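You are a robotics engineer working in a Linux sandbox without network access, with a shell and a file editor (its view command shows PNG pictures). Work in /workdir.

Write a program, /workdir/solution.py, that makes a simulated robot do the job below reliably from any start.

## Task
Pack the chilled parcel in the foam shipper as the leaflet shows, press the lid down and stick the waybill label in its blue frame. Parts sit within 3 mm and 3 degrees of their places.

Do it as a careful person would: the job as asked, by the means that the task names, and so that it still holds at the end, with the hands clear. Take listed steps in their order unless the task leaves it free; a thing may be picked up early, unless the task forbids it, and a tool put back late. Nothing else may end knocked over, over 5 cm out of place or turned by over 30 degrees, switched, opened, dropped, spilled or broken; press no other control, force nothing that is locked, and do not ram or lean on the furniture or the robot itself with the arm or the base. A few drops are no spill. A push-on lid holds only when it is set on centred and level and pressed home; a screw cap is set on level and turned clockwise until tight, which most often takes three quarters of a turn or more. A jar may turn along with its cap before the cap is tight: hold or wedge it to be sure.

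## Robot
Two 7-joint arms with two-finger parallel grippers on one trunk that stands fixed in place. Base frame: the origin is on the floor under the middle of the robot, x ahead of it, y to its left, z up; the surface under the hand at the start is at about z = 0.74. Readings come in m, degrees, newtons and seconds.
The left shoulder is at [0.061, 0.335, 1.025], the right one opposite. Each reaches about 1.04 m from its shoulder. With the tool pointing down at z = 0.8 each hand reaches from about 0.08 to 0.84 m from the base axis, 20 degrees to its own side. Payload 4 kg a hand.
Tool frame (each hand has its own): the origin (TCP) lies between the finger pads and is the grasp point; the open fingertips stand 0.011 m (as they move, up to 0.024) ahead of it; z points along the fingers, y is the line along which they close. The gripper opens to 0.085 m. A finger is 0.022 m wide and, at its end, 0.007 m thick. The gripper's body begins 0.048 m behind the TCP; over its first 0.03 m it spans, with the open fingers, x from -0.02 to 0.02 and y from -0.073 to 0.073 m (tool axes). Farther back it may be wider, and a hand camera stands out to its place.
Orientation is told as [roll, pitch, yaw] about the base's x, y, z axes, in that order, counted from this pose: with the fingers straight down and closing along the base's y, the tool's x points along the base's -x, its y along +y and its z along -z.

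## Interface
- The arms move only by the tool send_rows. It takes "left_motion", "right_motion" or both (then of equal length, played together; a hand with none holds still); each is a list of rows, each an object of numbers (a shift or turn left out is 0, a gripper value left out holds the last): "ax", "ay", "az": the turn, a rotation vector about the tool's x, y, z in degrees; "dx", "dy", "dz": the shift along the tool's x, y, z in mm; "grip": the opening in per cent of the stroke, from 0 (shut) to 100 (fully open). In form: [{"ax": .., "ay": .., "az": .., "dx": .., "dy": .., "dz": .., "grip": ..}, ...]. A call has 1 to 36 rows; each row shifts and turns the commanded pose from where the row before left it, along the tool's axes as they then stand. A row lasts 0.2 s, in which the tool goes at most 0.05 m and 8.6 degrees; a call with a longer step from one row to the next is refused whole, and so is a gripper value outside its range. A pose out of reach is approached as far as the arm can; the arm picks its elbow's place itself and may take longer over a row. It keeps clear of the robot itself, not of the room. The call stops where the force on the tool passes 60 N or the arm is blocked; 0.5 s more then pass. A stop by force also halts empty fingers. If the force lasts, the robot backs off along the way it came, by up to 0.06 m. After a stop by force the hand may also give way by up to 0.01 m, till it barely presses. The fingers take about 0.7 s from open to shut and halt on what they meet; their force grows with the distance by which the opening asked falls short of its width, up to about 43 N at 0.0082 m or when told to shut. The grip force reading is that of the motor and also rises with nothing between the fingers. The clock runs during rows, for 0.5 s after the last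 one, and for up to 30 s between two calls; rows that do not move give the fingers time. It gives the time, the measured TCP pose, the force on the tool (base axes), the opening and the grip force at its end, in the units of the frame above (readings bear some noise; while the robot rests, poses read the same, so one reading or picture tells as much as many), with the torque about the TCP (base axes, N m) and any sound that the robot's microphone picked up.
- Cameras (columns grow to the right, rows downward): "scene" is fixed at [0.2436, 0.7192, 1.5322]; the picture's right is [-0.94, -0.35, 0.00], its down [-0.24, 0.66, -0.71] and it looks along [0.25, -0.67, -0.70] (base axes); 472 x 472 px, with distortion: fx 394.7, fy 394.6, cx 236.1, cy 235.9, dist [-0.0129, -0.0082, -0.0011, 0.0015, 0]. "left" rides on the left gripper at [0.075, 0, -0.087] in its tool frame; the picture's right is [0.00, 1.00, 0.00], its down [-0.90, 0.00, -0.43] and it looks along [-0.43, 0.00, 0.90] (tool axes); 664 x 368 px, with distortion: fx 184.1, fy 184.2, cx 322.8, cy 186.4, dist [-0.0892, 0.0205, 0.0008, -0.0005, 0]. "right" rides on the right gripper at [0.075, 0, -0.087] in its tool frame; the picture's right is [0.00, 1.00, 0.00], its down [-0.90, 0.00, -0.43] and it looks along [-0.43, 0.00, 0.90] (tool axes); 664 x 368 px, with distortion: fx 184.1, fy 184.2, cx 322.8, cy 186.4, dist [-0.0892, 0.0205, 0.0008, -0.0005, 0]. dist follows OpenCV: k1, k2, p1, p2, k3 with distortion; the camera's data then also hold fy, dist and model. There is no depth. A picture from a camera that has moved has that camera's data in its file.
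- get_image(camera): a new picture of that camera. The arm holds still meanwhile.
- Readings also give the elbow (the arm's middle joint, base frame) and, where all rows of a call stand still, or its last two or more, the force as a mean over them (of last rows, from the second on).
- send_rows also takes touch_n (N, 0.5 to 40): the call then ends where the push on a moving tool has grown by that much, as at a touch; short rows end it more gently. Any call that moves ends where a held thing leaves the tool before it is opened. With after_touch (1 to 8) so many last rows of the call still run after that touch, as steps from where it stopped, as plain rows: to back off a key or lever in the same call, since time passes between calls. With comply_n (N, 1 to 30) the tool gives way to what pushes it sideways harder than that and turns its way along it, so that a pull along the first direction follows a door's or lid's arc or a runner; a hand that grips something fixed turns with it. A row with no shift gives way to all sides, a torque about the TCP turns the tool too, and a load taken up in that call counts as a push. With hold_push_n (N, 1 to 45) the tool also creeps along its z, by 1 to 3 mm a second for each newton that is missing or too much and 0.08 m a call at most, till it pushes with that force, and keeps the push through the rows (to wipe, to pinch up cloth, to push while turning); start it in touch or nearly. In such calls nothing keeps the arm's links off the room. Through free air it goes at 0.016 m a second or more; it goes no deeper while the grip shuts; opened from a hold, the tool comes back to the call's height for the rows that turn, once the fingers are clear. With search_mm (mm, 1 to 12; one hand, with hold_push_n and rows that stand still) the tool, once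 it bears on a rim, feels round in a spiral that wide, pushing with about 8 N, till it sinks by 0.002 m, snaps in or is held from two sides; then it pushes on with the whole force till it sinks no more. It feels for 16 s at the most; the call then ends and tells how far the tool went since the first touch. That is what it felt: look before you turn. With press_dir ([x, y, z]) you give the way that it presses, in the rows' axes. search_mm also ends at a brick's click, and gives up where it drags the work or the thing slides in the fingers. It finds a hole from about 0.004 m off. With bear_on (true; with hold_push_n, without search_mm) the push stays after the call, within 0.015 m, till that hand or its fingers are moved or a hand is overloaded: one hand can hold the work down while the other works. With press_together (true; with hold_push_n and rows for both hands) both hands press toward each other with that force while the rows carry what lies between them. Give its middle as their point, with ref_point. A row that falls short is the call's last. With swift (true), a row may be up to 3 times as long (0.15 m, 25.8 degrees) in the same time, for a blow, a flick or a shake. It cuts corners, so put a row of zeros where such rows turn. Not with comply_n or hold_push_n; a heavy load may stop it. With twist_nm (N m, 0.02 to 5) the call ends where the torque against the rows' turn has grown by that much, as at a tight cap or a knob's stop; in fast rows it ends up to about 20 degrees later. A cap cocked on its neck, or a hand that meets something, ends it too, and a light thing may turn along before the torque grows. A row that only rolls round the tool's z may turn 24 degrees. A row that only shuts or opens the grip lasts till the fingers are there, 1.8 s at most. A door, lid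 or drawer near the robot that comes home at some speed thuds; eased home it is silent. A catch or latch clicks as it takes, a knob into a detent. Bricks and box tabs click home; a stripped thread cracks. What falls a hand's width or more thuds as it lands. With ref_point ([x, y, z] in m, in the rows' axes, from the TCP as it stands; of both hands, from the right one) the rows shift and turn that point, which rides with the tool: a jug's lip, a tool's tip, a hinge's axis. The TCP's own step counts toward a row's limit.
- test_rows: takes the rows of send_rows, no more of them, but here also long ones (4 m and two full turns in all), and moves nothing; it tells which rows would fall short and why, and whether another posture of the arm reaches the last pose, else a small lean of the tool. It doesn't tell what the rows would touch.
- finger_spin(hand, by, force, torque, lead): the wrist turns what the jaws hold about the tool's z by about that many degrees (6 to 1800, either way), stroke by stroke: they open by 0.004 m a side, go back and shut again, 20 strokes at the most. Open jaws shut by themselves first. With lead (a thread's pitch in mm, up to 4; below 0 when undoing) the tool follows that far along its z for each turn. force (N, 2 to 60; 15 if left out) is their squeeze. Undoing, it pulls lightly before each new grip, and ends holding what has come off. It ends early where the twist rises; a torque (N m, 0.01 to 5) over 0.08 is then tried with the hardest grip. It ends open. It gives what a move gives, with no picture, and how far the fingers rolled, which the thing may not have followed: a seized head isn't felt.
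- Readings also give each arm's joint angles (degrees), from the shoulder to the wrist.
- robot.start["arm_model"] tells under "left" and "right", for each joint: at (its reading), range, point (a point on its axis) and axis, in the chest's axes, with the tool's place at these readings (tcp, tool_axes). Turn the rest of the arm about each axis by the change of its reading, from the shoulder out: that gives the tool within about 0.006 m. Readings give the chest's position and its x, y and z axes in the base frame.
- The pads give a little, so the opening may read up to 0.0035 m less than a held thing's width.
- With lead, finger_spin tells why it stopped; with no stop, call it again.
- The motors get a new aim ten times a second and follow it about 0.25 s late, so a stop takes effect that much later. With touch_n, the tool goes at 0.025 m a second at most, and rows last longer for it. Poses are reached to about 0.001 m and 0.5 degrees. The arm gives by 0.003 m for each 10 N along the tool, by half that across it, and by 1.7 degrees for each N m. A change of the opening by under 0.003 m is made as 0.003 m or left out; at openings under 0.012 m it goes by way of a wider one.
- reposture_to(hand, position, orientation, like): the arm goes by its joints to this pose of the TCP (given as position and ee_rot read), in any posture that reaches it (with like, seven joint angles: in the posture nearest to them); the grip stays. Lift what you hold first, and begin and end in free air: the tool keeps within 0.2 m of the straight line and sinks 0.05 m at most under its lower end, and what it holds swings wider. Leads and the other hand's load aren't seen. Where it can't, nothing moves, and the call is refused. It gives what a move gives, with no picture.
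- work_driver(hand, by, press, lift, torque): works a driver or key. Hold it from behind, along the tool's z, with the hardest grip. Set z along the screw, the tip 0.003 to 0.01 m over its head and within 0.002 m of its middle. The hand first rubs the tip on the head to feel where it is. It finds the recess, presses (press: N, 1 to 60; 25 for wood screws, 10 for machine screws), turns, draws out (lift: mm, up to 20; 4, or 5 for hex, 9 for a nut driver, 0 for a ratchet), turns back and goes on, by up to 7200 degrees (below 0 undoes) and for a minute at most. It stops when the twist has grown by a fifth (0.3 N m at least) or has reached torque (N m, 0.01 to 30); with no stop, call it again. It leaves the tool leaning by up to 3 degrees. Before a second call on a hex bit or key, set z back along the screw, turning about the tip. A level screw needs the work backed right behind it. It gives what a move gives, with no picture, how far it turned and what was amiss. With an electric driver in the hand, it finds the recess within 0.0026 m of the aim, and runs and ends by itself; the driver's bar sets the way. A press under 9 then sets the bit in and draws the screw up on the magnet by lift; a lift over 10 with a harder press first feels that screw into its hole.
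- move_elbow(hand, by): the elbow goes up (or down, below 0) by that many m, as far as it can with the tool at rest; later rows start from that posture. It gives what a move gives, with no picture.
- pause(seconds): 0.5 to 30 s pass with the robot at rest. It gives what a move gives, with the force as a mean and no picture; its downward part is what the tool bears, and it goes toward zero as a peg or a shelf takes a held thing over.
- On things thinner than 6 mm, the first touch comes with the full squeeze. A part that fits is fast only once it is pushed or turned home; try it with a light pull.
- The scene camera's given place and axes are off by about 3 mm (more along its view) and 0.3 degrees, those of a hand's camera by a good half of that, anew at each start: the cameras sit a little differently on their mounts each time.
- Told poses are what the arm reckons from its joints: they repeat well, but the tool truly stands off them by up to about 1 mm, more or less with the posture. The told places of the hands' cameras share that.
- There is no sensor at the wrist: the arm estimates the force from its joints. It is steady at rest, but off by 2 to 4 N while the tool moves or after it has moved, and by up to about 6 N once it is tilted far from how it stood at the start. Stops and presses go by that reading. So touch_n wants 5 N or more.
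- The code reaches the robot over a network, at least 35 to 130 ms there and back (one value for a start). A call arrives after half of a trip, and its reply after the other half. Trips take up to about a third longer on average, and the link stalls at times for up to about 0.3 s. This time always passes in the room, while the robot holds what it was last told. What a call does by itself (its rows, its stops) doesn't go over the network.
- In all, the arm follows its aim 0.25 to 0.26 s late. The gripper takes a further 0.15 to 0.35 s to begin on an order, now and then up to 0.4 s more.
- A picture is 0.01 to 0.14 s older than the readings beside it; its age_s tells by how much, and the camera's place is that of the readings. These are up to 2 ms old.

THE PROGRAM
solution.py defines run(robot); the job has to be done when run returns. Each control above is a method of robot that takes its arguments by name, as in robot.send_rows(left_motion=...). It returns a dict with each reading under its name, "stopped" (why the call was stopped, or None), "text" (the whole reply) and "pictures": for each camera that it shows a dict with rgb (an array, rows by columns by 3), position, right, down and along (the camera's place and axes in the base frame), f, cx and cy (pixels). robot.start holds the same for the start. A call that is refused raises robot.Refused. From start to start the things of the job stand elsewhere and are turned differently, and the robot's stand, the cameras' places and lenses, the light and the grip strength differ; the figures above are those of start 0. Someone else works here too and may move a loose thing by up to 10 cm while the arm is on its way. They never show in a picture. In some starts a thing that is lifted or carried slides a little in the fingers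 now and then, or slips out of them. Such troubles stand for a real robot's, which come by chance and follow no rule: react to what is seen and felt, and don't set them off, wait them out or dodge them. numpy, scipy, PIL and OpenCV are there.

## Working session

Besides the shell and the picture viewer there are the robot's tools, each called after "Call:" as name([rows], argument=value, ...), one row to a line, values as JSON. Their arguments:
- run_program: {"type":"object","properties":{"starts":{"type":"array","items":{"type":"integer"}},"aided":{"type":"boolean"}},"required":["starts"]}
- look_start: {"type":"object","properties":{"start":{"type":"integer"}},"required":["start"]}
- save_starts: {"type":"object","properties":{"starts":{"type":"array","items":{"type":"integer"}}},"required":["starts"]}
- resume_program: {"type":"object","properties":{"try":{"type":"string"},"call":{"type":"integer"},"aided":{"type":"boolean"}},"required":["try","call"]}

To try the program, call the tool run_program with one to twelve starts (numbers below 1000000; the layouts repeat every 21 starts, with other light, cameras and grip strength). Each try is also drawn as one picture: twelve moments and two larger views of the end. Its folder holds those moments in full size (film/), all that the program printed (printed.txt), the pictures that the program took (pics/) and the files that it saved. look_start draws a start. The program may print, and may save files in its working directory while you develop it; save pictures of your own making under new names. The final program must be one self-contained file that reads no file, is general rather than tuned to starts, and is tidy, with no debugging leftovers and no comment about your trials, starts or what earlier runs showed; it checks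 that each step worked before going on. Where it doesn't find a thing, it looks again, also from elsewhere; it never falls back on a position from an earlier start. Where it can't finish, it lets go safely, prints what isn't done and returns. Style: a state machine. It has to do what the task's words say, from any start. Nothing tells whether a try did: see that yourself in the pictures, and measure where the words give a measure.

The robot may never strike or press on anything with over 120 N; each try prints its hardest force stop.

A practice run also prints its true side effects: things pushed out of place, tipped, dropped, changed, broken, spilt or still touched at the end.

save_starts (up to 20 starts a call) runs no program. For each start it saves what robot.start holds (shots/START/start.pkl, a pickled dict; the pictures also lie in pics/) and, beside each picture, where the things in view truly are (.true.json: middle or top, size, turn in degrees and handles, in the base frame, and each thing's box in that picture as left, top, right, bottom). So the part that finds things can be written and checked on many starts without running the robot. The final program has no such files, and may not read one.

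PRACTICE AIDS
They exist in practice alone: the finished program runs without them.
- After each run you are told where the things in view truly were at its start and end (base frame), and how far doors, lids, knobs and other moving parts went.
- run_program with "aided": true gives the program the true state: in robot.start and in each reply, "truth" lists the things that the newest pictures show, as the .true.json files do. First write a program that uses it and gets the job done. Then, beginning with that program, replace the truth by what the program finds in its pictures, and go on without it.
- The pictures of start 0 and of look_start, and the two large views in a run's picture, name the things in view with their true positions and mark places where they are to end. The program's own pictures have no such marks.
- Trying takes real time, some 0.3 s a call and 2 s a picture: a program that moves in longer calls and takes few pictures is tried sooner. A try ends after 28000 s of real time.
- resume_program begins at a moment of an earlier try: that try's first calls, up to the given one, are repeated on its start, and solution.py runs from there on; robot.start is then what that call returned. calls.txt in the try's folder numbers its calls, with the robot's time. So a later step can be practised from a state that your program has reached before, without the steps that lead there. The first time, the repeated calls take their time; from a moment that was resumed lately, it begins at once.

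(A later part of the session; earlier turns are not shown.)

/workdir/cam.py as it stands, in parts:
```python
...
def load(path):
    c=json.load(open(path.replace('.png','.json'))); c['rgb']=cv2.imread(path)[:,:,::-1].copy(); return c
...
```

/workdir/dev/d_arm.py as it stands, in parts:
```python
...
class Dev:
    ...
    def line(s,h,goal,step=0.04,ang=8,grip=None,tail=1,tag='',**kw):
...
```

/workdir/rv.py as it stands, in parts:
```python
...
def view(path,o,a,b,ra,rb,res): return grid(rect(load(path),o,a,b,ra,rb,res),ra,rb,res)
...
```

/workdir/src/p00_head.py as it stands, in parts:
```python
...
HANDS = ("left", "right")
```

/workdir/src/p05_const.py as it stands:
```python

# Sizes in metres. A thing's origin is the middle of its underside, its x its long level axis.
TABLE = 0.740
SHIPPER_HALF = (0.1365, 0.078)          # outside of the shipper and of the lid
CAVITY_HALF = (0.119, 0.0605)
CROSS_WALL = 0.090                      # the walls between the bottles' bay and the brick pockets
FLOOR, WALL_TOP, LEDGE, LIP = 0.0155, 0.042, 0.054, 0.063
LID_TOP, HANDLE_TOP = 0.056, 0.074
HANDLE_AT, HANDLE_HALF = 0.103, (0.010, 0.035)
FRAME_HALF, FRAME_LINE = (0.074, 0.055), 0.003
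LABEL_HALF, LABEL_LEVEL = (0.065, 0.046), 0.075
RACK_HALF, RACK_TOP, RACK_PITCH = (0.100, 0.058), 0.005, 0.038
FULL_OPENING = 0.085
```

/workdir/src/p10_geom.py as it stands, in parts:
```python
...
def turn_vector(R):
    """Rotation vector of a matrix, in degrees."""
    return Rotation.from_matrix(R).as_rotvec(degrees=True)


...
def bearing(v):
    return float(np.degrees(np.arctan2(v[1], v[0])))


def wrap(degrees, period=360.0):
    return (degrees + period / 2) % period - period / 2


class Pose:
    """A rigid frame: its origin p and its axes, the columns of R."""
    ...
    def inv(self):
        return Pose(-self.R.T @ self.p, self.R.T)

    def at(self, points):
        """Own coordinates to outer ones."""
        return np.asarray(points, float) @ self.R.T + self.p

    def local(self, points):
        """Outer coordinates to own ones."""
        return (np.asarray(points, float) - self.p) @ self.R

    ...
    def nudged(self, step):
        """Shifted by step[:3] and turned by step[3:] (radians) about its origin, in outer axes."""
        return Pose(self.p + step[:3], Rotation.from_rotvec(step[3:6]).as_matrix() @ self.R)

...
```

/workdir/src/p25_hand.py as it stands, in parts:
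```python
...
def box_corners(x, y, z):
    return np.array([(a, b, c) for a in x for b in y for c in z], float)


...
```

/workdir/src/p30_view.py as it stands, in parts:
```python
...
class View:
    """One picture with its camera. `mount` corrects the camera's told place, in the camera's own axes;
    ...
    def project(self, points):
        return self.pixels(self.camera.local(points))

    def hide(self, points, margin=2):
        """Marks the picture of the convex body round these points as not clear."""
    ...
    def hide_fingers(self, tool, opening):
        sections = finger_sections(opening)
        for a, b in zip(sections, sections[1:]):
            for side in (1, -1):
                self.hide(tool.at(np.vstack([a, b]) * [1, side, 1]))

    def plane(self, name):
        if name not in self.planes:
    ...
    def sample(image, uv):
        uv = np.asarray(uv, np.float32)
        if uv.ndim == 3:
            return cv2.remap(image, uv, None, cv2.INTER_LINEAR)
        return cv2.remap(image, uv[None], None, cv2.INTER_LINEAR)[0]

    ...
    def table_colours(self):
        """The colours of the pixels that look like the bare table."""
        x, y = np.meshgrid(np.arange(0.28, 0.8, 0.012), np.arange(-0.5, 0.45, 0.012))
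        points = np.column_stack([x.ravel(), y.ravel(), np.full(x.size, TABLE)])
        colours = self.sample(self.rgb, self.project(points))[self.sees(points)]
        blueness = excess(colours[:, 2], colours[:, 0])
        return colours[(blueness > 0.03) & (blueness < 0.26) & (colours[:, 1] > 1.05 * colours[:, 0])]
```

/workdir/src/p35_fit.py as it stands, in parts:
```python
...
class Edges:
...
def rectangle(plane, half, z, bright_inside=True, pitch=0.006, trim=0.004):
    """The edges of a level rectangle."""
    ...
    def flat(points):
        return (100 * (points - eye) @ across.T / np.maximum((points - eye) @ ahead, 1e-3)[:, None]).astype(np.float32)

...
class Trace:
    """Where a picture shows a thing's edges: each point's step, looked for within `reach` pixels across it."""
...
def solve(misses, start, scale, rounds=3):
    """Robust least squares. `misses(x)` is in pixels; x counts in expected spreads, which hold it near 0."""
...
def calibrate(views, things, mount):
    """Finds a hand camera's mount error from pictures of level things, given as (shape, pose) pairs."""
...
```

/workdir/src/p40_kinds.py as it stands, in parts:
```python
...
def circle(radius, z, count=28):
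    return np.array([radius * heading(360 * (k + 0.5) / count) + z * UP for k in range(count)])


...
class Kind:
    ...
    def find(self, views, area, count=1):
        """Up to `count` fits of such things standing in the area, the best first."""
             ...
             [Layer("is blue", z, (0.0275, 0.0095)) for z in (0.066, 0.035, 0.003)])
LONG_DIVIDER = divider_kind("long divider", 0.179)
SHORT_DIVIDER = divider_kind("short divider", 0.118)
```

View /workdir/v/a.png

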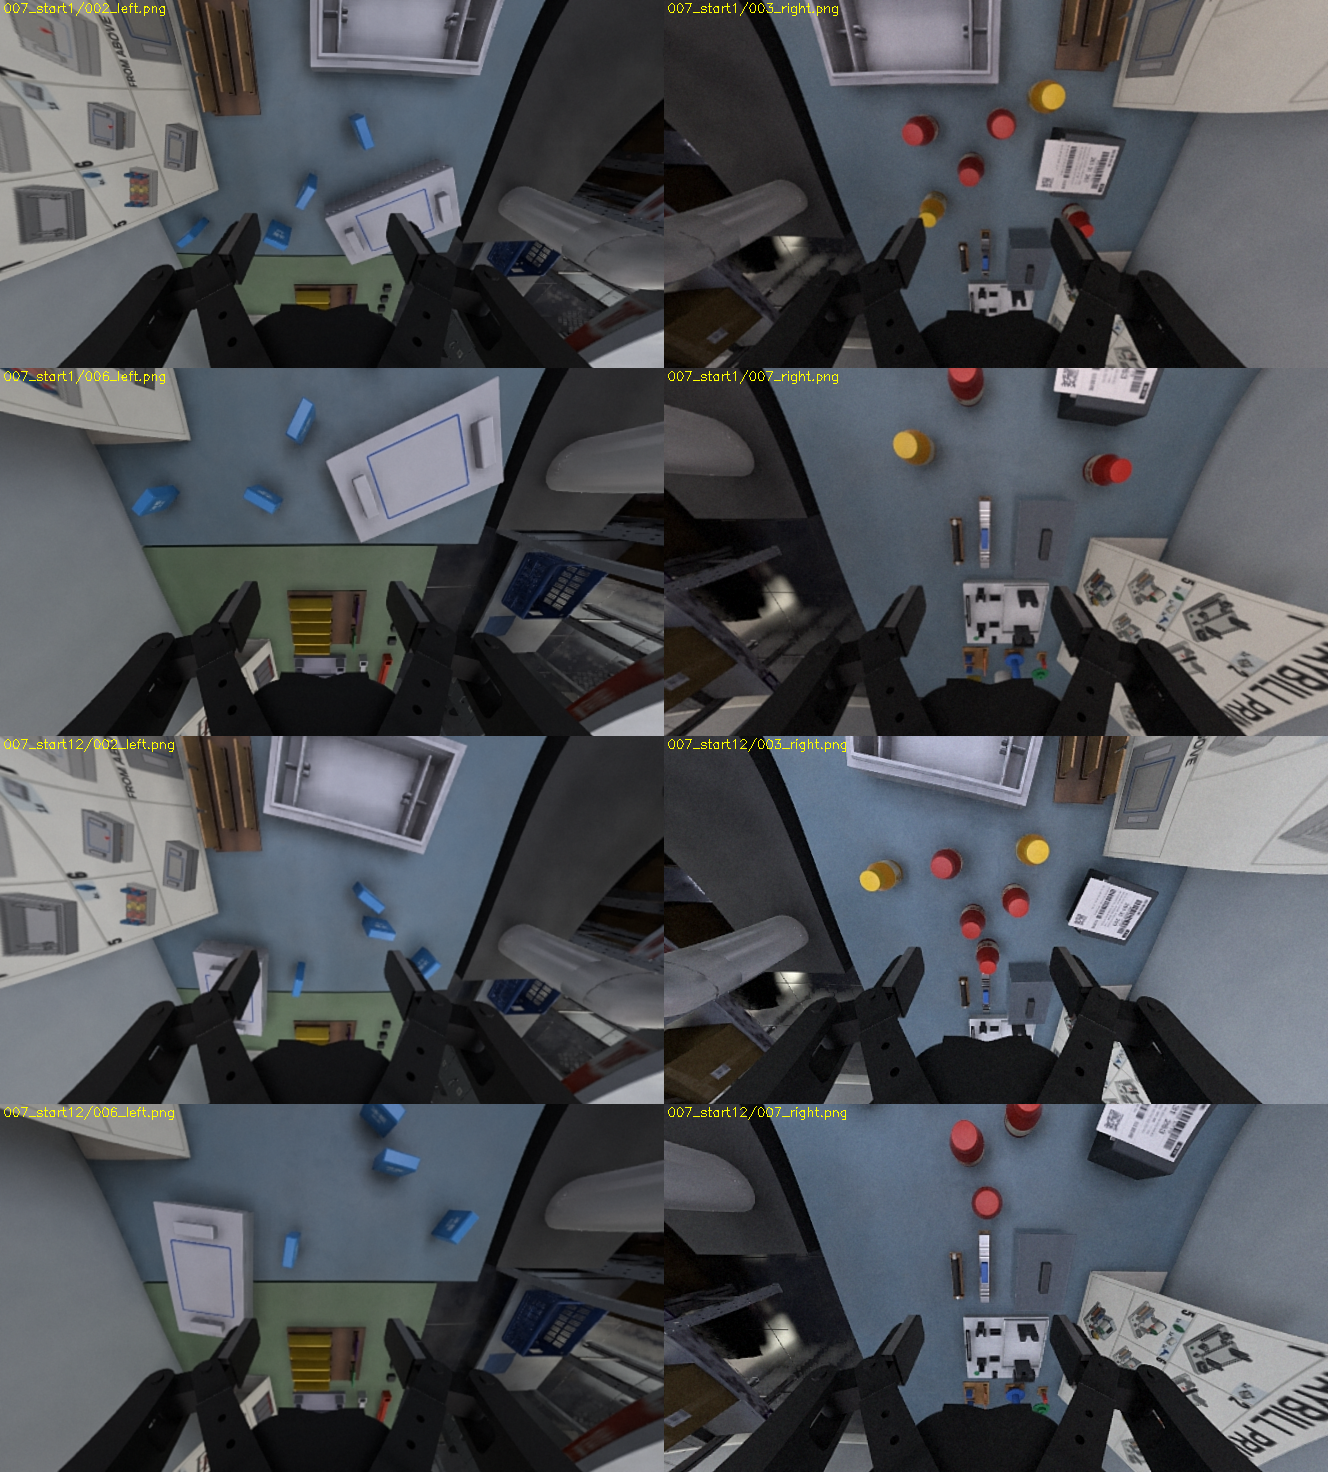

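```bash
cd /workdir && cat > dev/off.py <<'E'
import glob,pickle,time,sys,os,json
_src=''.join(open(f).read() for f in sorted(glob.glob('/workdir/src/p*.py')))
open('/tmp/lib_all.py','w').write(_src)
sys.path.insert(0,'/tmp')
from lib_all import *
np.set_printoptions(precision=4,suppress=True,linewidth=160)
DOWN=np.diag([-1.0,1.0,-1.0])
def tool(rd,h): return Pose(rd[h+'_position'],Rotation.from_euler('xyz',rd[h+'_ee_rot'],degrees=True).as_matrix()@DOWN)
def mkview(l,mount=None,gain=1.0):
    v=View(l[2],mount,gain)
    if l[1]!='scene': v.hide_fingers(tool(l[3],l[1]),l[3][l[1]+'_gripper_width'])
    return v
def gain_of(ls):
    c=np.vstack([mkview(l).table_colours() for l in ls])
    return TABLE_COLOUR/np.median(c,0)
def tpose(t):
    yaw=t['yaw']+(90 if t['name'] in('ice brick','waybill label') else 0)
    return Pose.flat(t['centre'][0],t['centre'][1],t['foot_top_z'][0],yaw)
def start_truth(s):
    out=[]
    for c in ('scene','left','right'):
        for t in json.load(open(f'/workdir/shots/{s%21}/pics/000_{c}.true.json'))['things']:
            if not any(o['name']==t['name'] and o['centre']==t['centre'] for o in out): out.append(t)
    return out
def overlay(v,items,sc=2):
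    im=cv2.resize(np.clip(v.rgb,0,255).astype(np.uint8)[...,::-1].copy(),None,fx=sc,fy=sc,interpolation=cv2.INTER_CUBIC)
    m=cv2.resize(v.clear,None,fx=sc,fy=sc,interpolation=cv2.INTER_NEAREST)<0.5
    im[m]=(im[m]*0.7+np.array([0,60,0])).astype(np.uint8)
    for shape,pose in items:
        for e in shape(pose.local(v.camera.p)):
            if len(e.points):
                for u in v.project(pose.at(e.points)):
                    cv2.circle(im,(int((u[0]+.5)*sc),int((u[1]+.5)*sc)),1,(255,0,255),-1)
    return im
KINDS={'foam shipper':SHIPPER,'foam lid':LID,'waybill label':LABEL,'chilli sauce bottle':CHILLI,'honey bottle':HONEY,'ice brick':BRICK}
E
cat > dev/t1.py <<'E'
from off import *
for s in (1,5,12,14):
    L=pickle.load(open(f'/workdir/runs/007_start{s}/log.pkl','rb'))
    g={h:gain_of([l for l in L if l[1]==h]) for h in HANDS}
    print('start',s,g)
    ls=[l for l in L if l[1]!='scene']
    views=[mkview(l,None,g[l[1]]) for l in ls]
    truth=start_truth(s)
    items=[]
    for name,k in list(KINDS.items())+[('rack',RACK)]:
        T=[t for t in truth if t['name']==name]
        t0=time.time()
        F=k.find(views,(0.22,0.95,-0.62,0.55),max(len(T),1)+1)
        dt=time.time()-t0
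        o=[]
        for f in F:
            items.append((k.shape,f.pose))
            if T:
                t=min(T,key=lambda t:np.linalg.norm(tpose(t).p-f.pose.p)); d=(f.pose.p-tpose(t).p)*1000
                o.append('(%.1f %.1f %.1f° s%.2f n%d)'%(d[0],d[1],wrap(f.pose.yaw-tpose(t).yaw,180) if k.period else 0,f.share,f.seen))
            else: o.append('%s %.1f s%.2f n%d'%(f.pose.p,f.pose.yaw,f.share,f.seen))
        print('  ',name,len(T),'%.2fs'%dt,' '.join(o))
    ims=[overlay(v,items,1) for v in views]
    cv2.imwrite(f'/workdir/v/s{s}.png',np.vstack([np.hstack(ims[i:i+2]) for i in (0,2,4)]))
E
cd dev && python3 t1.py
```

```text
start 1 {'left': array([1.1675, 1.1909, 1.1656]), 'right': array([1.0991, 1.174 , 1.1694])}
   foam shipper 1 0.58s (-0.1 -0.6 -0.1° s0.77 n620) (-42.7 364.2 26.3° s0.55 n601)
   foam lid 1 0.61s (-0.4 -0.6 0.4° s0.64 n1026)
   waybill label 1 0.22s (1.0 -2.7 -0.4° s0.89 n344) (-25.1 -0.7 -0.4° s0.62 n359)
   chilli sauce bottle 4 0.24s (-0.3 -1.8 0.0° s0.80 n201) (0.1 -3.0 0.0° s0.76 n241) (0.2 -1.4 0.0° s0.73 n232) (-1.2 -1.3 0.0° s0.66 n190)
   honey bottle 2 0.18s (-0.7 -2.2 0.0° s0.83 n169) (0.0 -1.5 0.0° s0.76 n200)
   ice brick 4 0.45s (0.4 -2.2 1.6° s0.86 n258) (0.7 -2.6 0.6° s0.71 n276) (-0.1 -1.9 0.8° s0.75 n368) (1.3 -2.1 0.6° s0.81 n308)
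   rack 0 0.28s [0.7367 0.028  0.74  ] 90.0 s0.77 n155
start 5 {'left': array([1.0238, 1.0574, 1.0657]), 'right': array([1.0671, 1.0673, 1.0435])}
   foam shipper 1 0.55s (-1.7 0.3 0.0° s0.66 n572) (56.3 252.5 -82.5° s0.49 n582)
   foam lid 1 0.60s (0.7 -0.1 0.3° s0.56 n1032)
   waybill label 1 0.21s (1.6 3.5 -0.1° s0.45 n359)
   chilli sauce bottle 4 0.24s (3.0 2.9 0.0° s0.74 n142) (0.5 1.1 0.0° s0.68 n266) (0.4 0.6 0.0° s0.65 n234) (-0.8 1.5 0.0° s0.58 n214)
   honey bottle 2 0.17s (0.2 2.3 0.0° s0.72 n255) (-1.4 2.0 0.0° s0.53 n214)
   ice brick 4 0.44s (2.2 0.7 1.5° s0.53 n324) (-3.0 -0.6 -0.9° s0.72 n225) (1.6 -0.8 -2.5° s0.49 n340) (1.0 0.4 0.1° s0.58 n368)
   rack 0 0.27s [ 0.7382 -0.0197  0.74  ] 89.9 s0.54 n165
start 12 {'left': array([1.0497, 1.0692, 1.0282]), 'right': array([1.1164, 1.1291, 1.0661])}
   foam shipper 1 0.54s (-1.1 -0.2 0.1° s0.87 n556) (287.5 455.0 -86.3° s0.59 n357)
   foam lid 1 0.56s (-1.4 -0.9 -0.1° s0.57 n638)
   waybill label 1 0.21s (-1.9 1.1 -0.2° s0.83 n273) (-27.6 8.1 -0.1° s0.52 n279)
   chilli sauce bottle 4 0.24s (-0.9 -0.1 0.0° s0.88 n249) (-0.6 0.6 0.0° s0.81 n261) (-1.3 0.8 0.0° s0.83 n230) (-0.6 0.3 0.0° s0.72 n184)
   honey bottle 2 0.17s (-1.0 0.9 0.0° s0.73 n174) (-0.5 -0.5 0.0° s0.85 n188)
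   ice brick 4 0.43s (0.8 -0.5 -0.5° s0.76 n368) (0.4 0.2 -0.9° s0.69 n333) (0.2 0.2 -0.4° s0.72 n231) (-0.3 -0.2 -0.4° s0.70 n368)
   rack 0 0.27s [0.7354 0.029  0.74  ] 89.8 s0.62 n172
start 14 {'left': array([1.2641, 1.3699, 1.4758]), 'right': array([1.0923, 1.1115, 1.1254])}
   foam shipper 1 0.53s (-2.1 -3.7 0.1° s0.51 n552) (184.6 255.4 -87.7° s0.45 n401)
   foam lid 1 0.57s (1.9 -2.9 0.3° s0.51 n742)
   waybill label 1 0.20s (-6.8 0.3 0.3° s0.78 n261) (-34.0 0.3 0.1° s0.47 n279)
   chilli sauce bottle 4 0.28s (-2.1 -1.7 0.0° s0.68 n255) (-6.5 1.8 0.0° s0.66 n76) (-3.3 -1.8 0.0° s0.65 n152) (-1.3 -1.2 0.0° s0.57 n211)
   honey bottle 2 0.31s (-3.8 0.2 0.0° s0.65 n235) (-2.8 -1.4 0.0° s0.61 n226)
   ice brick 4 0.41s (0.9 -3.8 0.1° s0.67 n276) (-0.5 -2.0 1.1° s0.60 n368) (1.7 -3.1 0.3° s0.61 n276) (-0.6 0.1 -0.7° s0.60 n319)
   rack 0 0.27s [ 0.7802 -0.1234  0.74  ] 89.7 s0.71 n181 [0.6014 0.5278 0.74  ] -180.0 s0.71 n188
```

View /workdir/v/s5.png

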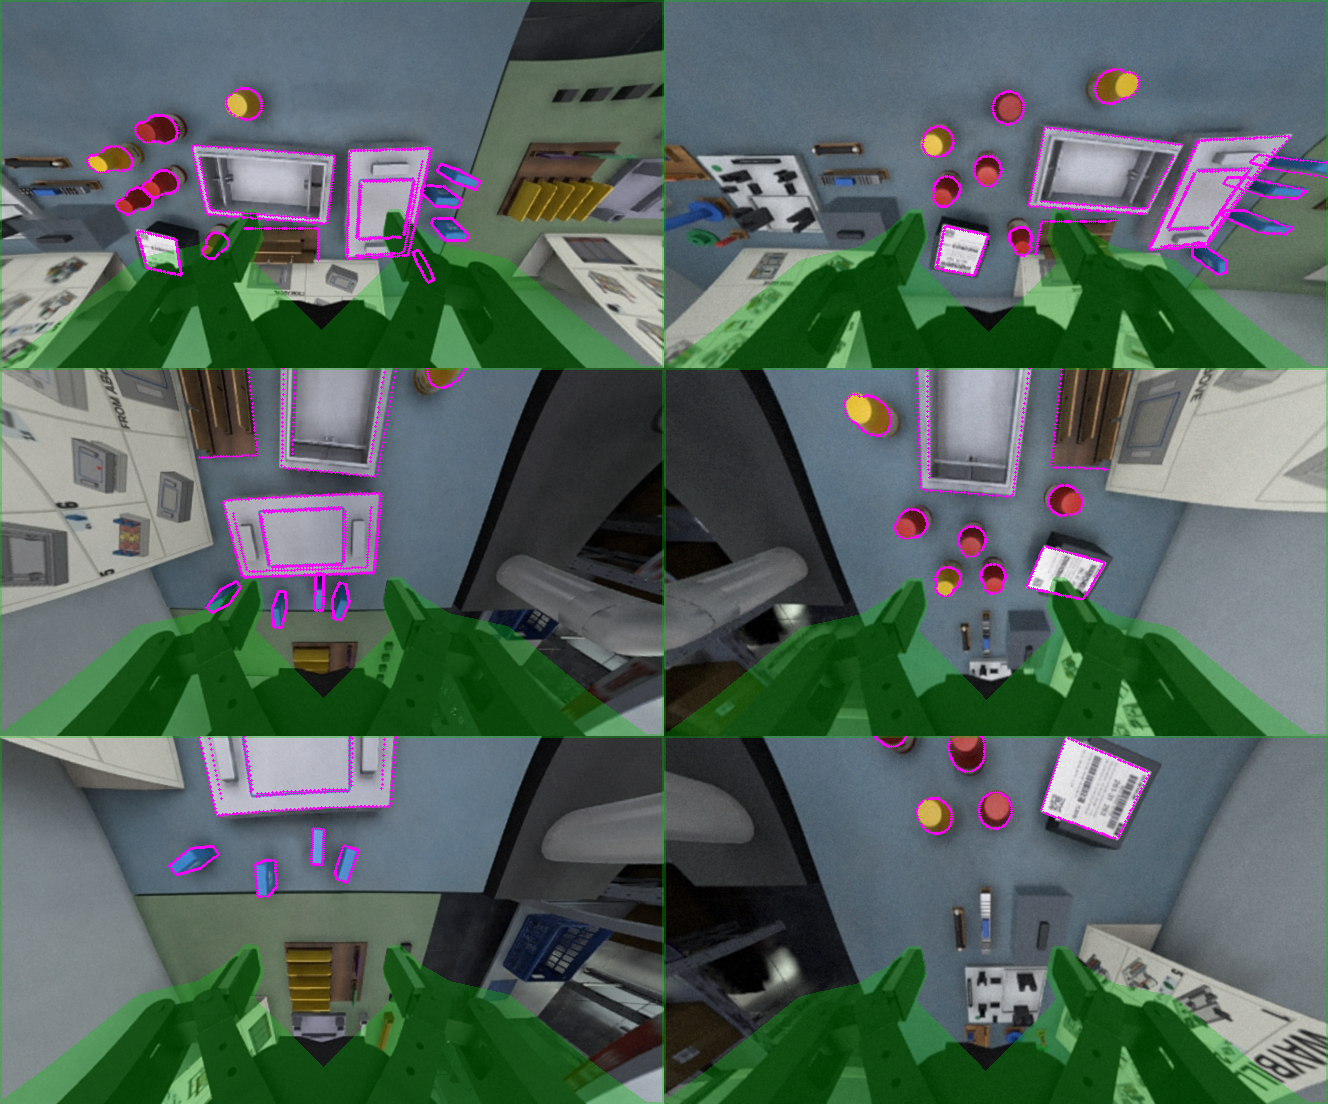

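```bash
cd /workdir && python3 - <<'E'
import re
s=open('src/p30_view.py').read()
s=s.replace("""                self.hide(tool.at(np.vstack([a, b]) * [1, side, 1]))
""","""                self.hide(tool.at(np.vstack([a, b]) * [1, side, 1]))
        self.hide(tool.at(box_corners((-0.02, 0.02), (-0.02, 0.02), (-0.085, -0.058))))
""")
open('src/p30_view.py','w').write(s)
E
cat > dev/t2.py <<'E'
from off import *
L=pickle.load(open('/workdir/runs/005_start3/log.pkl','rb'))
T=[t for t in start_truth(3) if t['name']=='foam shipper'][0]; sp=tpose(T); print(sp.p,sp.yaw)
for h in HANDS:
    ls=[l for l in L if l[1]==h]; g=gain_of(ls)
    for i,l in enumerate(ls):
        t=tool(l[3],h); print(i,np.round(t.p-sp.p,3),round(bearing(t.R[:,0])),round(180-t.tilt),end=' | ')
    print()
    def cal(idx):
        vs=[mkview(ls[i],None,g) for i in idx]
        t0=time.time(); m,sh=calibrate(vs,[(SHIPPER.shape,sp)],Pose()); dt=time.time()-t0
        t=tool(ls[0][3],h); cam=t.inv()@View(ls[0][2]).told
        P=np.array([[0,0,0.02],[0,0,0.10]])
        e=(cam@m).at(cam.local(P))-P
        print(h,idx,'share %.2f %.1fs'%(sh,dt),np.round(e*1000,2).tolist())
        return m
    m=cal(list(range(len(ls))))
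    rng=np.random.default_rng(0)
    for k in range(8): cal(sorted(rng.choice(len(ls),5,replace=False).tolist()))
    for i,l in enumerate(ls):
        f=Fit(SHIPPER.shape,sp,[mkview(l,m,g)]); print(np.round((f.pose.p-sp.p)[:2]*1000,1),'%.2f'%wrap(f.pose.yaw-sp.yaw),'s%.2f'%f.share,end=' | ')
    print()
E
cd dev && python3 t2.py
```

```text
[0.484 0.077 0.74 ] 4.0
0 [ 0.03 -0.    0.21] 180 0 | 1 [-0.   -0.03  0.21] 90 0 | 2 [-0.03 -0.    0.21] 0 0 | 3 [0.   0.03 0.21] -90 0 | 4 [0.   0.03 0.12] -90 0 | 5 [-0.03  0.    0.12] 0 0 | 6 [-0.   -0.03  0.12] 90 0 | 7 [ 0.03 -0.    0.12] -180 0 | 8 [0.   0.05 0.11] 90 15 | 9 [ 0.   -0.05  0.11] -90 15 | 10 [-0.001  0.     0.14 ] 0 20 | 11 [-0.05  0.    0.14] 0 20 | 12 [-0.    -0.     0.311] 0 0 | 
left [0, 1, 2, 3, 4, 5, 6, 7, 8, 9, 10, 11, 12] share 0.97 0.2s [[-0.79, 0.26, 2.5], [-0.95, 0.7, 2.5]]
left [3, 4, 5, 6, 7] share 0.98 0.1s [[-0.6, 0.24, 2.47], [-0.8, 0.45, 2.47]]
left [6, 7, 10, 11, 12] share 0.98 0.1s [[-0.59, 0.32, 2.68], [-0.71, 0.79, 2.68]]
left [3, 5, 8, 9, 11] share 0.97 0.1s [[-0.95, 0.48, 2.39], [-1.0, 0.7, 2.39]]
left [0, 2, 7, 8, 10] share 0.98 0.1s [[-0.91, 0.46, 2.68], [-1.03, 0.85, 2.67]]
left [0, 2, 5, 11, 12] share 0.99 0.1s [[-0.89, 0.12, 2.49], [-0.99, 0.68, 2.49]]
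left [3, 5, 6, 7, 8] share 0.98 0.1s [[-0.72, 0.38, 2.54], [-0.86, 0.62, 2.54]]
left [4, 7, 8, 9, 12] share 0.98 0.1s [[-0.89, 0.21, 2.49], [-0.99, 0.66, 2.48]]
left [1, 3, 6, 8, 9] share 0.96 0.1s [[-0.79, 0.56, 2.37], [-0.93, 0.79, 2.37]]
[-1.3 -0.1] -0.10 s1.00 | [-1.8  0. ] -0.07 s1.00 | [-1.4  0.2] -0.09 s0.99 | [-1.8 -0.1] -0.08 s1.00 | [-1.6  0. ] -0.04 s1.00 | [-1.  -0.1] -0.18 s1.00 | [-1.1 -0.3] -0.06 s1.00 | [-1.2  0.1] -0.16 s1.00 | [-1.4 -0. ] -0.10 s0.93 | [-1.7 -0.4] -0.19 s0.92 | [-0.9  0.3] -0.13 s0.93 | [-1.3 -0.1] -0.11 s1.00 | [-1.6  0.2] -0.16 s1.00 | 
0 [ 0.03  -0.001  0.21 ] -180 0 | 1 [ 0.   -0.03  0.21] 90 0 | 2 [-0.03  0.    0.21] 0 0 | 3 [0.   0.03 0.21] -90 0 | 4 [-0.    0.03  0.12] -90 0 | 5 [-0.03 -0.    0.12] 0 0 | 6 [-0.   -0.03  0.12] 90 0 | 7 [ 0.03  -0.001  0.12 ] 180 0 | 8 [0.001 0.05  0.109] 90 15 | 9 [-0.   -0.05  0.11] -90 15 | 10 [-0.   -0.    0.14] 0 20 | 11 [-0.05  0.    0.14] 0 20 | 12 [ 0.   -0.    0.31] 0 0 | 
right [0, 1, 2, 3, 4, 5, 6, 7, 8, 9, 10, 11, 12] share 0.97 0.2s [[0.42, 1.05, -0.67], [0.55, 0.89, -0.67]]
right [3, 4, 5, 6, 7] share 0.97 0.1s [[0.64, 0.75, -0.73], [0.65, 0.6, -0.73]]
right [6, 7, 10, 11, 12] share 0.95 0.1s [[0.5, 1.08, -0.53], [0.62, 0.86, -0.53]]
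right [3, 5, 8, 9, 11] share 0.96 0.1s [[0.18, 0.78, -0.58], [0.28, 0.75, -0.58]]
right [0, 2, 7, 8, 10] share 0.97 0.1s [[-0.02, 0.84, -0.5], [0.3, 0.91, -0.5]]
right [0, 2, 5, 11, 12] share 0.98 0.1s [[0.54, 0.97, -0.64], [0.63, 0.87, -0.64]]
right [3, 5, 6, 7, 8] share 0.97 0.1s [[0.26, 0.94, -0.6], [0.46, 0.77, -0.6]]
right [4, 7, 8, 9, 12] share 0.97 0.1s [[0.36, 1.15, -0.79], [0.53, 0.89, -0.79]]
right [1, 3, 6, 8, 9] share 1.00 0.1s [[0.34, 0.89, -0.65], [0.49, 0.76, -0.65]]
[ 0.3 -0.8] -0.09 s1.00 | [ 0.3 -0.6] -0.03 s1.00 | [ 0.2 -0.3] -0.07 s1.00 | [ 0.1 -0.7] 0.01 s1.00 | [ 0.2 -0.3] -0.01 s1.00 | [ 0.3 -0.7] -0.07 s1.00 | [ 0.5 -0.6] -0.00 s1.00 | [ 0.5 -0.4] -0.15 s1.00 | [ 0.2 -0.2] 0.01 s1.00 | [ 0.3 -0.6] -0.01 s1.00 | [ 0.6 -0.4] -0.03 s0.96 | [ 0.3 -0.5] -0.08 s1.00 | [ 0.4 -0.7] -0.08 s1.00 | 
```

```bash
cd /workdir && cat > dev/t3.py <<'E'
from off import *
L=pickle.load(open('/workdir/runs/004_start2/log.pkl','rb'))
tr=start_truth(2)
P=lambda n:tpose([t for t in tr if t['name']==n][0])
sp,lp,bp=P('foam shipper'),P('foam lid'),P('waybill label')
ls=[l for l in L if l[1]=='left']; g=gain_of(ls)
m,sh=calibrate([mkview(l,None,g) for l in ls if l[0]=='ship'],[(SHIPPER.shape,sp)],Pose()); print(sh,m.p,turn_vector(m.R))
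vs=[mkview(l,m,g) for l in ls if l[0]=='lid']
def dims(make,x0,pose,vs,name):
    x0=np.array(x0); x=np.zeros(len(x0)+3)
    for reach in (6,4,2,2):
        p=pose.nudged(x[:3]@ON_LEVEL); d=x0+x[3:]*0.01
        E=make(d); tr=[]
        for v in vs:
            for k,e in enumerate(E):
                t=Trace(v,e,p,reach)
                if len(t.points):
                    idx=[int(np.argmin(np.linalg.norm(e.points-q,axis=1))) for q in t.points]; tr.append((t,k,idx))
        J=[[ (b.points-a.points)/1e-6 for a,b in zip(E,make(d+1e-6*e))] for e in np.eye(len(d))]
        def mis(y):
            p=pose.nudged(y[:3]@ON_LEVEL); dd=(y[3:]-x[3:])*0.01; o=[]
            for t,k,idx in tr:
                pts=t.points+sum(dd[j]*J[j][k][idx] for j in range(len(d)))
                o.append(((t.view.project(p.at(pts))-t.uv)*t.normal).sum(1))
            return np.concatenate(o)
        x2=solve(mis,x,reach/3); r=mis(x2); x=x2
    print(name,np.round((x0+x[3:]*0.01)*1000,2),'pose',np.round(x[:3]*[10,10,8],2),'mad',np.median(np.abs(r)),len(r))
dims(lambda d:[rectangle('light',d[:2],d[2])],[0.1365,0.078,0.056],lp,vs,'lid outside')
dims(lambda d:[rectangle('blue',d[:2]+d[3]/2,d[2],trim=0.007),rectangle('blue',d[:2]-d[3]/2,d[2],False,trim=0.007)],[0.0741,0.0551,0.056,0.003],lp,vs,'frame')
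ims=[overlay(v,[(LID.shape,Fit(LID.shape,lp,[v]).pose)],1) for v in vs]
for v in vs:
    f=Fit(LID.shape,lp,[v]); print(np.round((f.pose.p-lp.p)*1000,1),wrap(f.pose.yaw-lp.yaw),f.share)
ls=[l for l in L if l[1]=='right']; g=gain_of(ls)
v2=[mkview(l,None,g) for l in ls if l[0]=='label']
dims(lambda d:[rectangle('light',d[:2],d[2],pitch=0.0041)],[0.065,0.046,0.0],bp,v2,'label')
ims+=[overlay(v,[(LABEL.shape,Fit(LABEL.shape,bp,[v]).pose)],1) for v in v2[1:]]
cv2.imwrite('/workdir/v/a.png',np.vstack([np.hstack(ims[i:i+2]) for i in (0,2,6,8)]))
E
cd dev && python3 t3.py
```

```text
0.8980331262939959 [ 0.001   0.0017 -0.0015] [-0.2402 -0.0466  0.0348]
lid outside [136.04  77.68  55.24] pose [-0.01  0.28 -0.4 ] mad 0.15303158362002597 593
frame [74.53 55.54 55.89  4.13] pose [ 0.29  0.2  -0.41] mad 0.33103600432795555 888
[-0.2  0.1  0. ] -0.25664660310428644 0.8759124087591241
[-0.1  0.2  0. ] -0.14704075918066906 0.7616580310880829
[-1.1 -0.4  0. ] -0.4014475976602512 0.5709677419354838
[0.4 0.5 0. ] -0.31697448106675097 0.7972508591065293
[0.3 0.4 0. ] -0.29915117893162346 0.7508532423208191
[0.1 0.5 0. ] -0.24886633653142098 0.64
label [65.32 46.14  1.03] pose [-0.01  0.87 -0.23] mad 0.14544896627077847 528
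```

View /workdir/v/a.png

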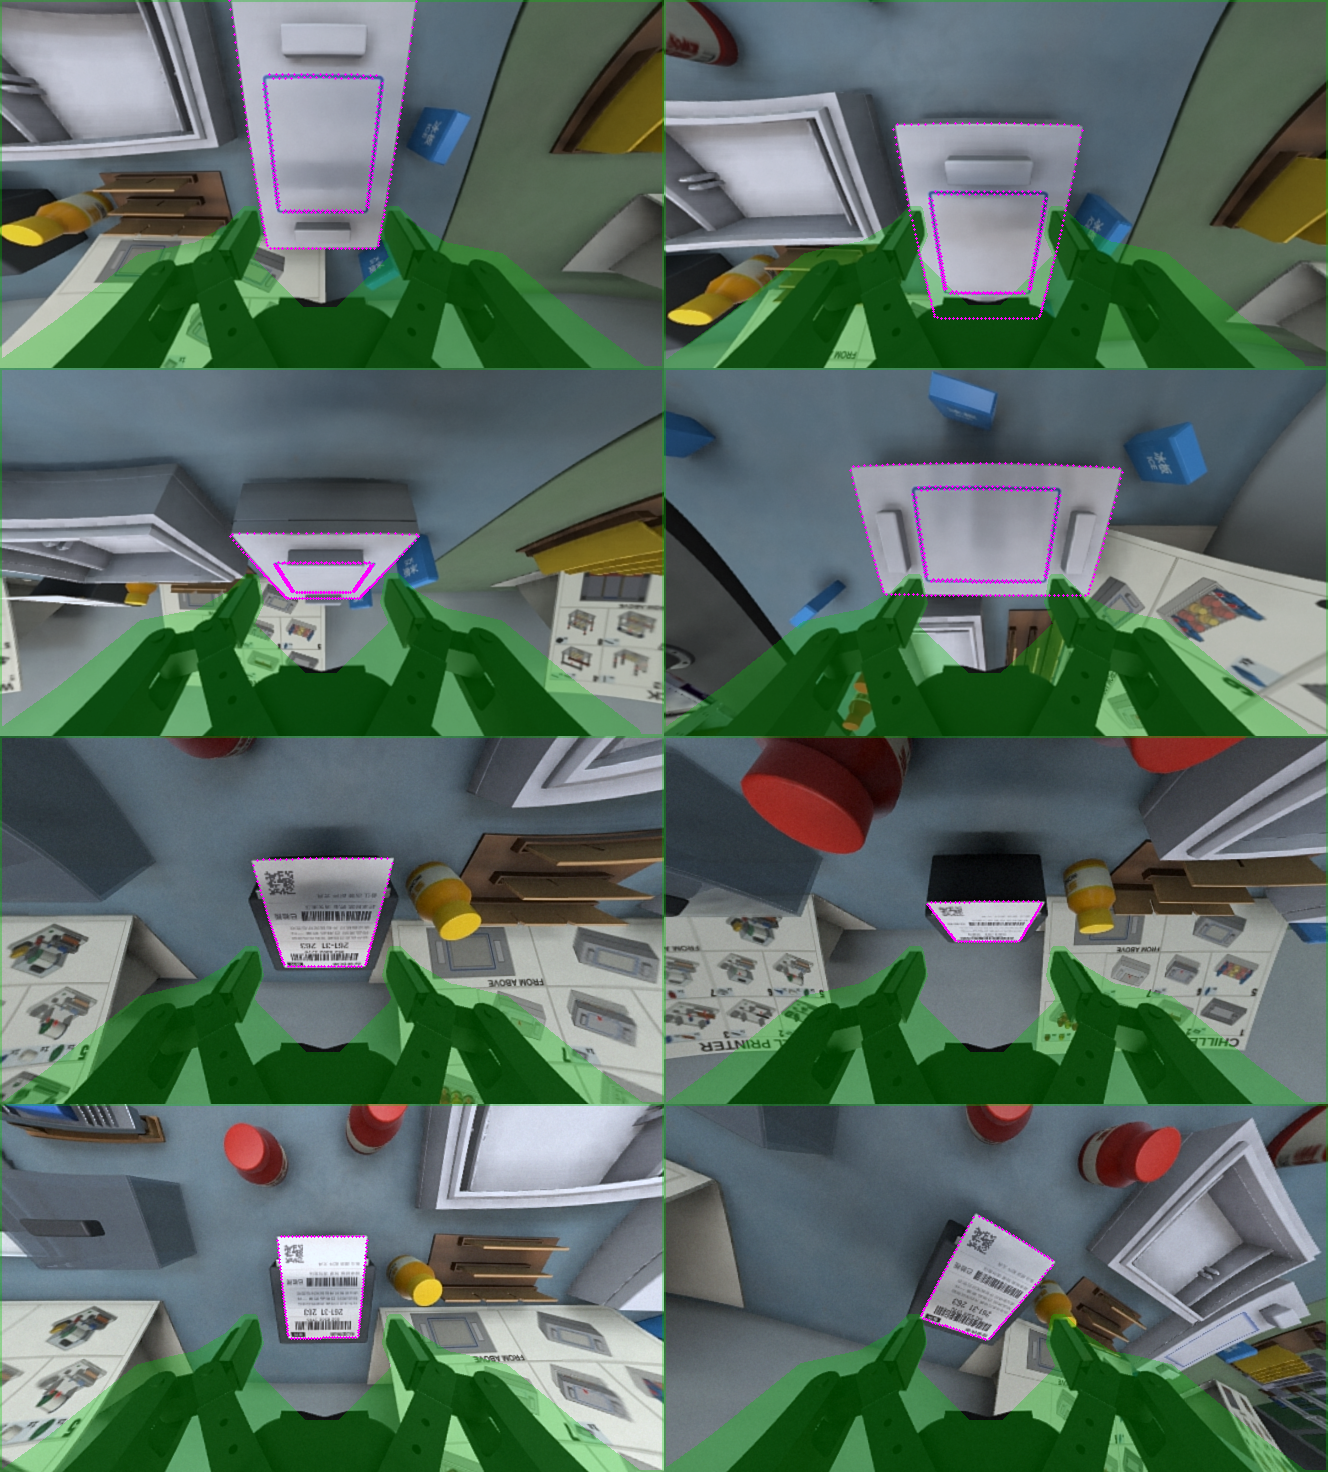

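```bash
cd /workdir && sed -i 's/LID_TOP, HANDLE_TOP = 0.056, 0.074/LID_TOP, HANDLE_TOP = 0.0555, 0.074/; s/FRAME_HALF, FRAME_LINE = (0.074, 0.055), 0.003/FRAME_HALF, FRAME_LINE = (0.0745, 0.0555), 0.004/' src/p05_const.py && cat > dev/t4.py <<'E'
from off import *
def rect(v,z,x0,x1,y0,y1,res=0.0004):
    xs=np.arange(x1,x0,-res); ys=np.arange(y1,y0,-res)
    P=np.stack(np.meshgrid(xs,ys,[z],indexing='ij'),-1)[:,:,0]
    im=np.clip(v.sample(v.rgb,v.project(P))*1.5,0,255).astype(np.uint8)[...,::-1].copy()
    for x in np.arange(np.ceil(x0*100),x1*100):
        r=int((x1-x/100)/res); cv2.line(im,(0,r),(8,r),(0,255,255)); cv2.putText(im,'%d'%x,(10,r+4),0,0.35,(0,255,255))
    return im
if __name__=='__main__':
    L=pickle.load(open('/workdir/runs/004_start2/log.pkl','rb'))
    tr=start_truth(2); d=[t for t in tr if t['name']=='long divider'][0]['centre']; print(d)
    ls=[l for l in L if l[1]=='left']; g=gain_of(ls)
    m=Pose([0.001,0.0017,-0.0015],Rotation.from_rotvec([-0.24,-0.047,0.035],degrees=True).as_matrix())
    vs=[mkview(l,m,g) for l in ls if l[0]=='rack']
    ims=[rect(v,0.745,d[0]-0.11,d[0]+0.06,d[1]-0.125,d[1]+0.125) for v in vs[1:]]
    raw=[np.clip(v.rgb[...,::-1]*1.5,0,255).astype(np.uint8)[:,20:20+ims[0].shape[1]] for v in vs[1:]]
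    cv2.imwrite('/workdir/v/a.png',np.vstack([np.hstack(ims),np.hstack(raw)]))
E
cd dev && python3 t4.py
```

```text
[0.763, 0.03, 0.767]
```

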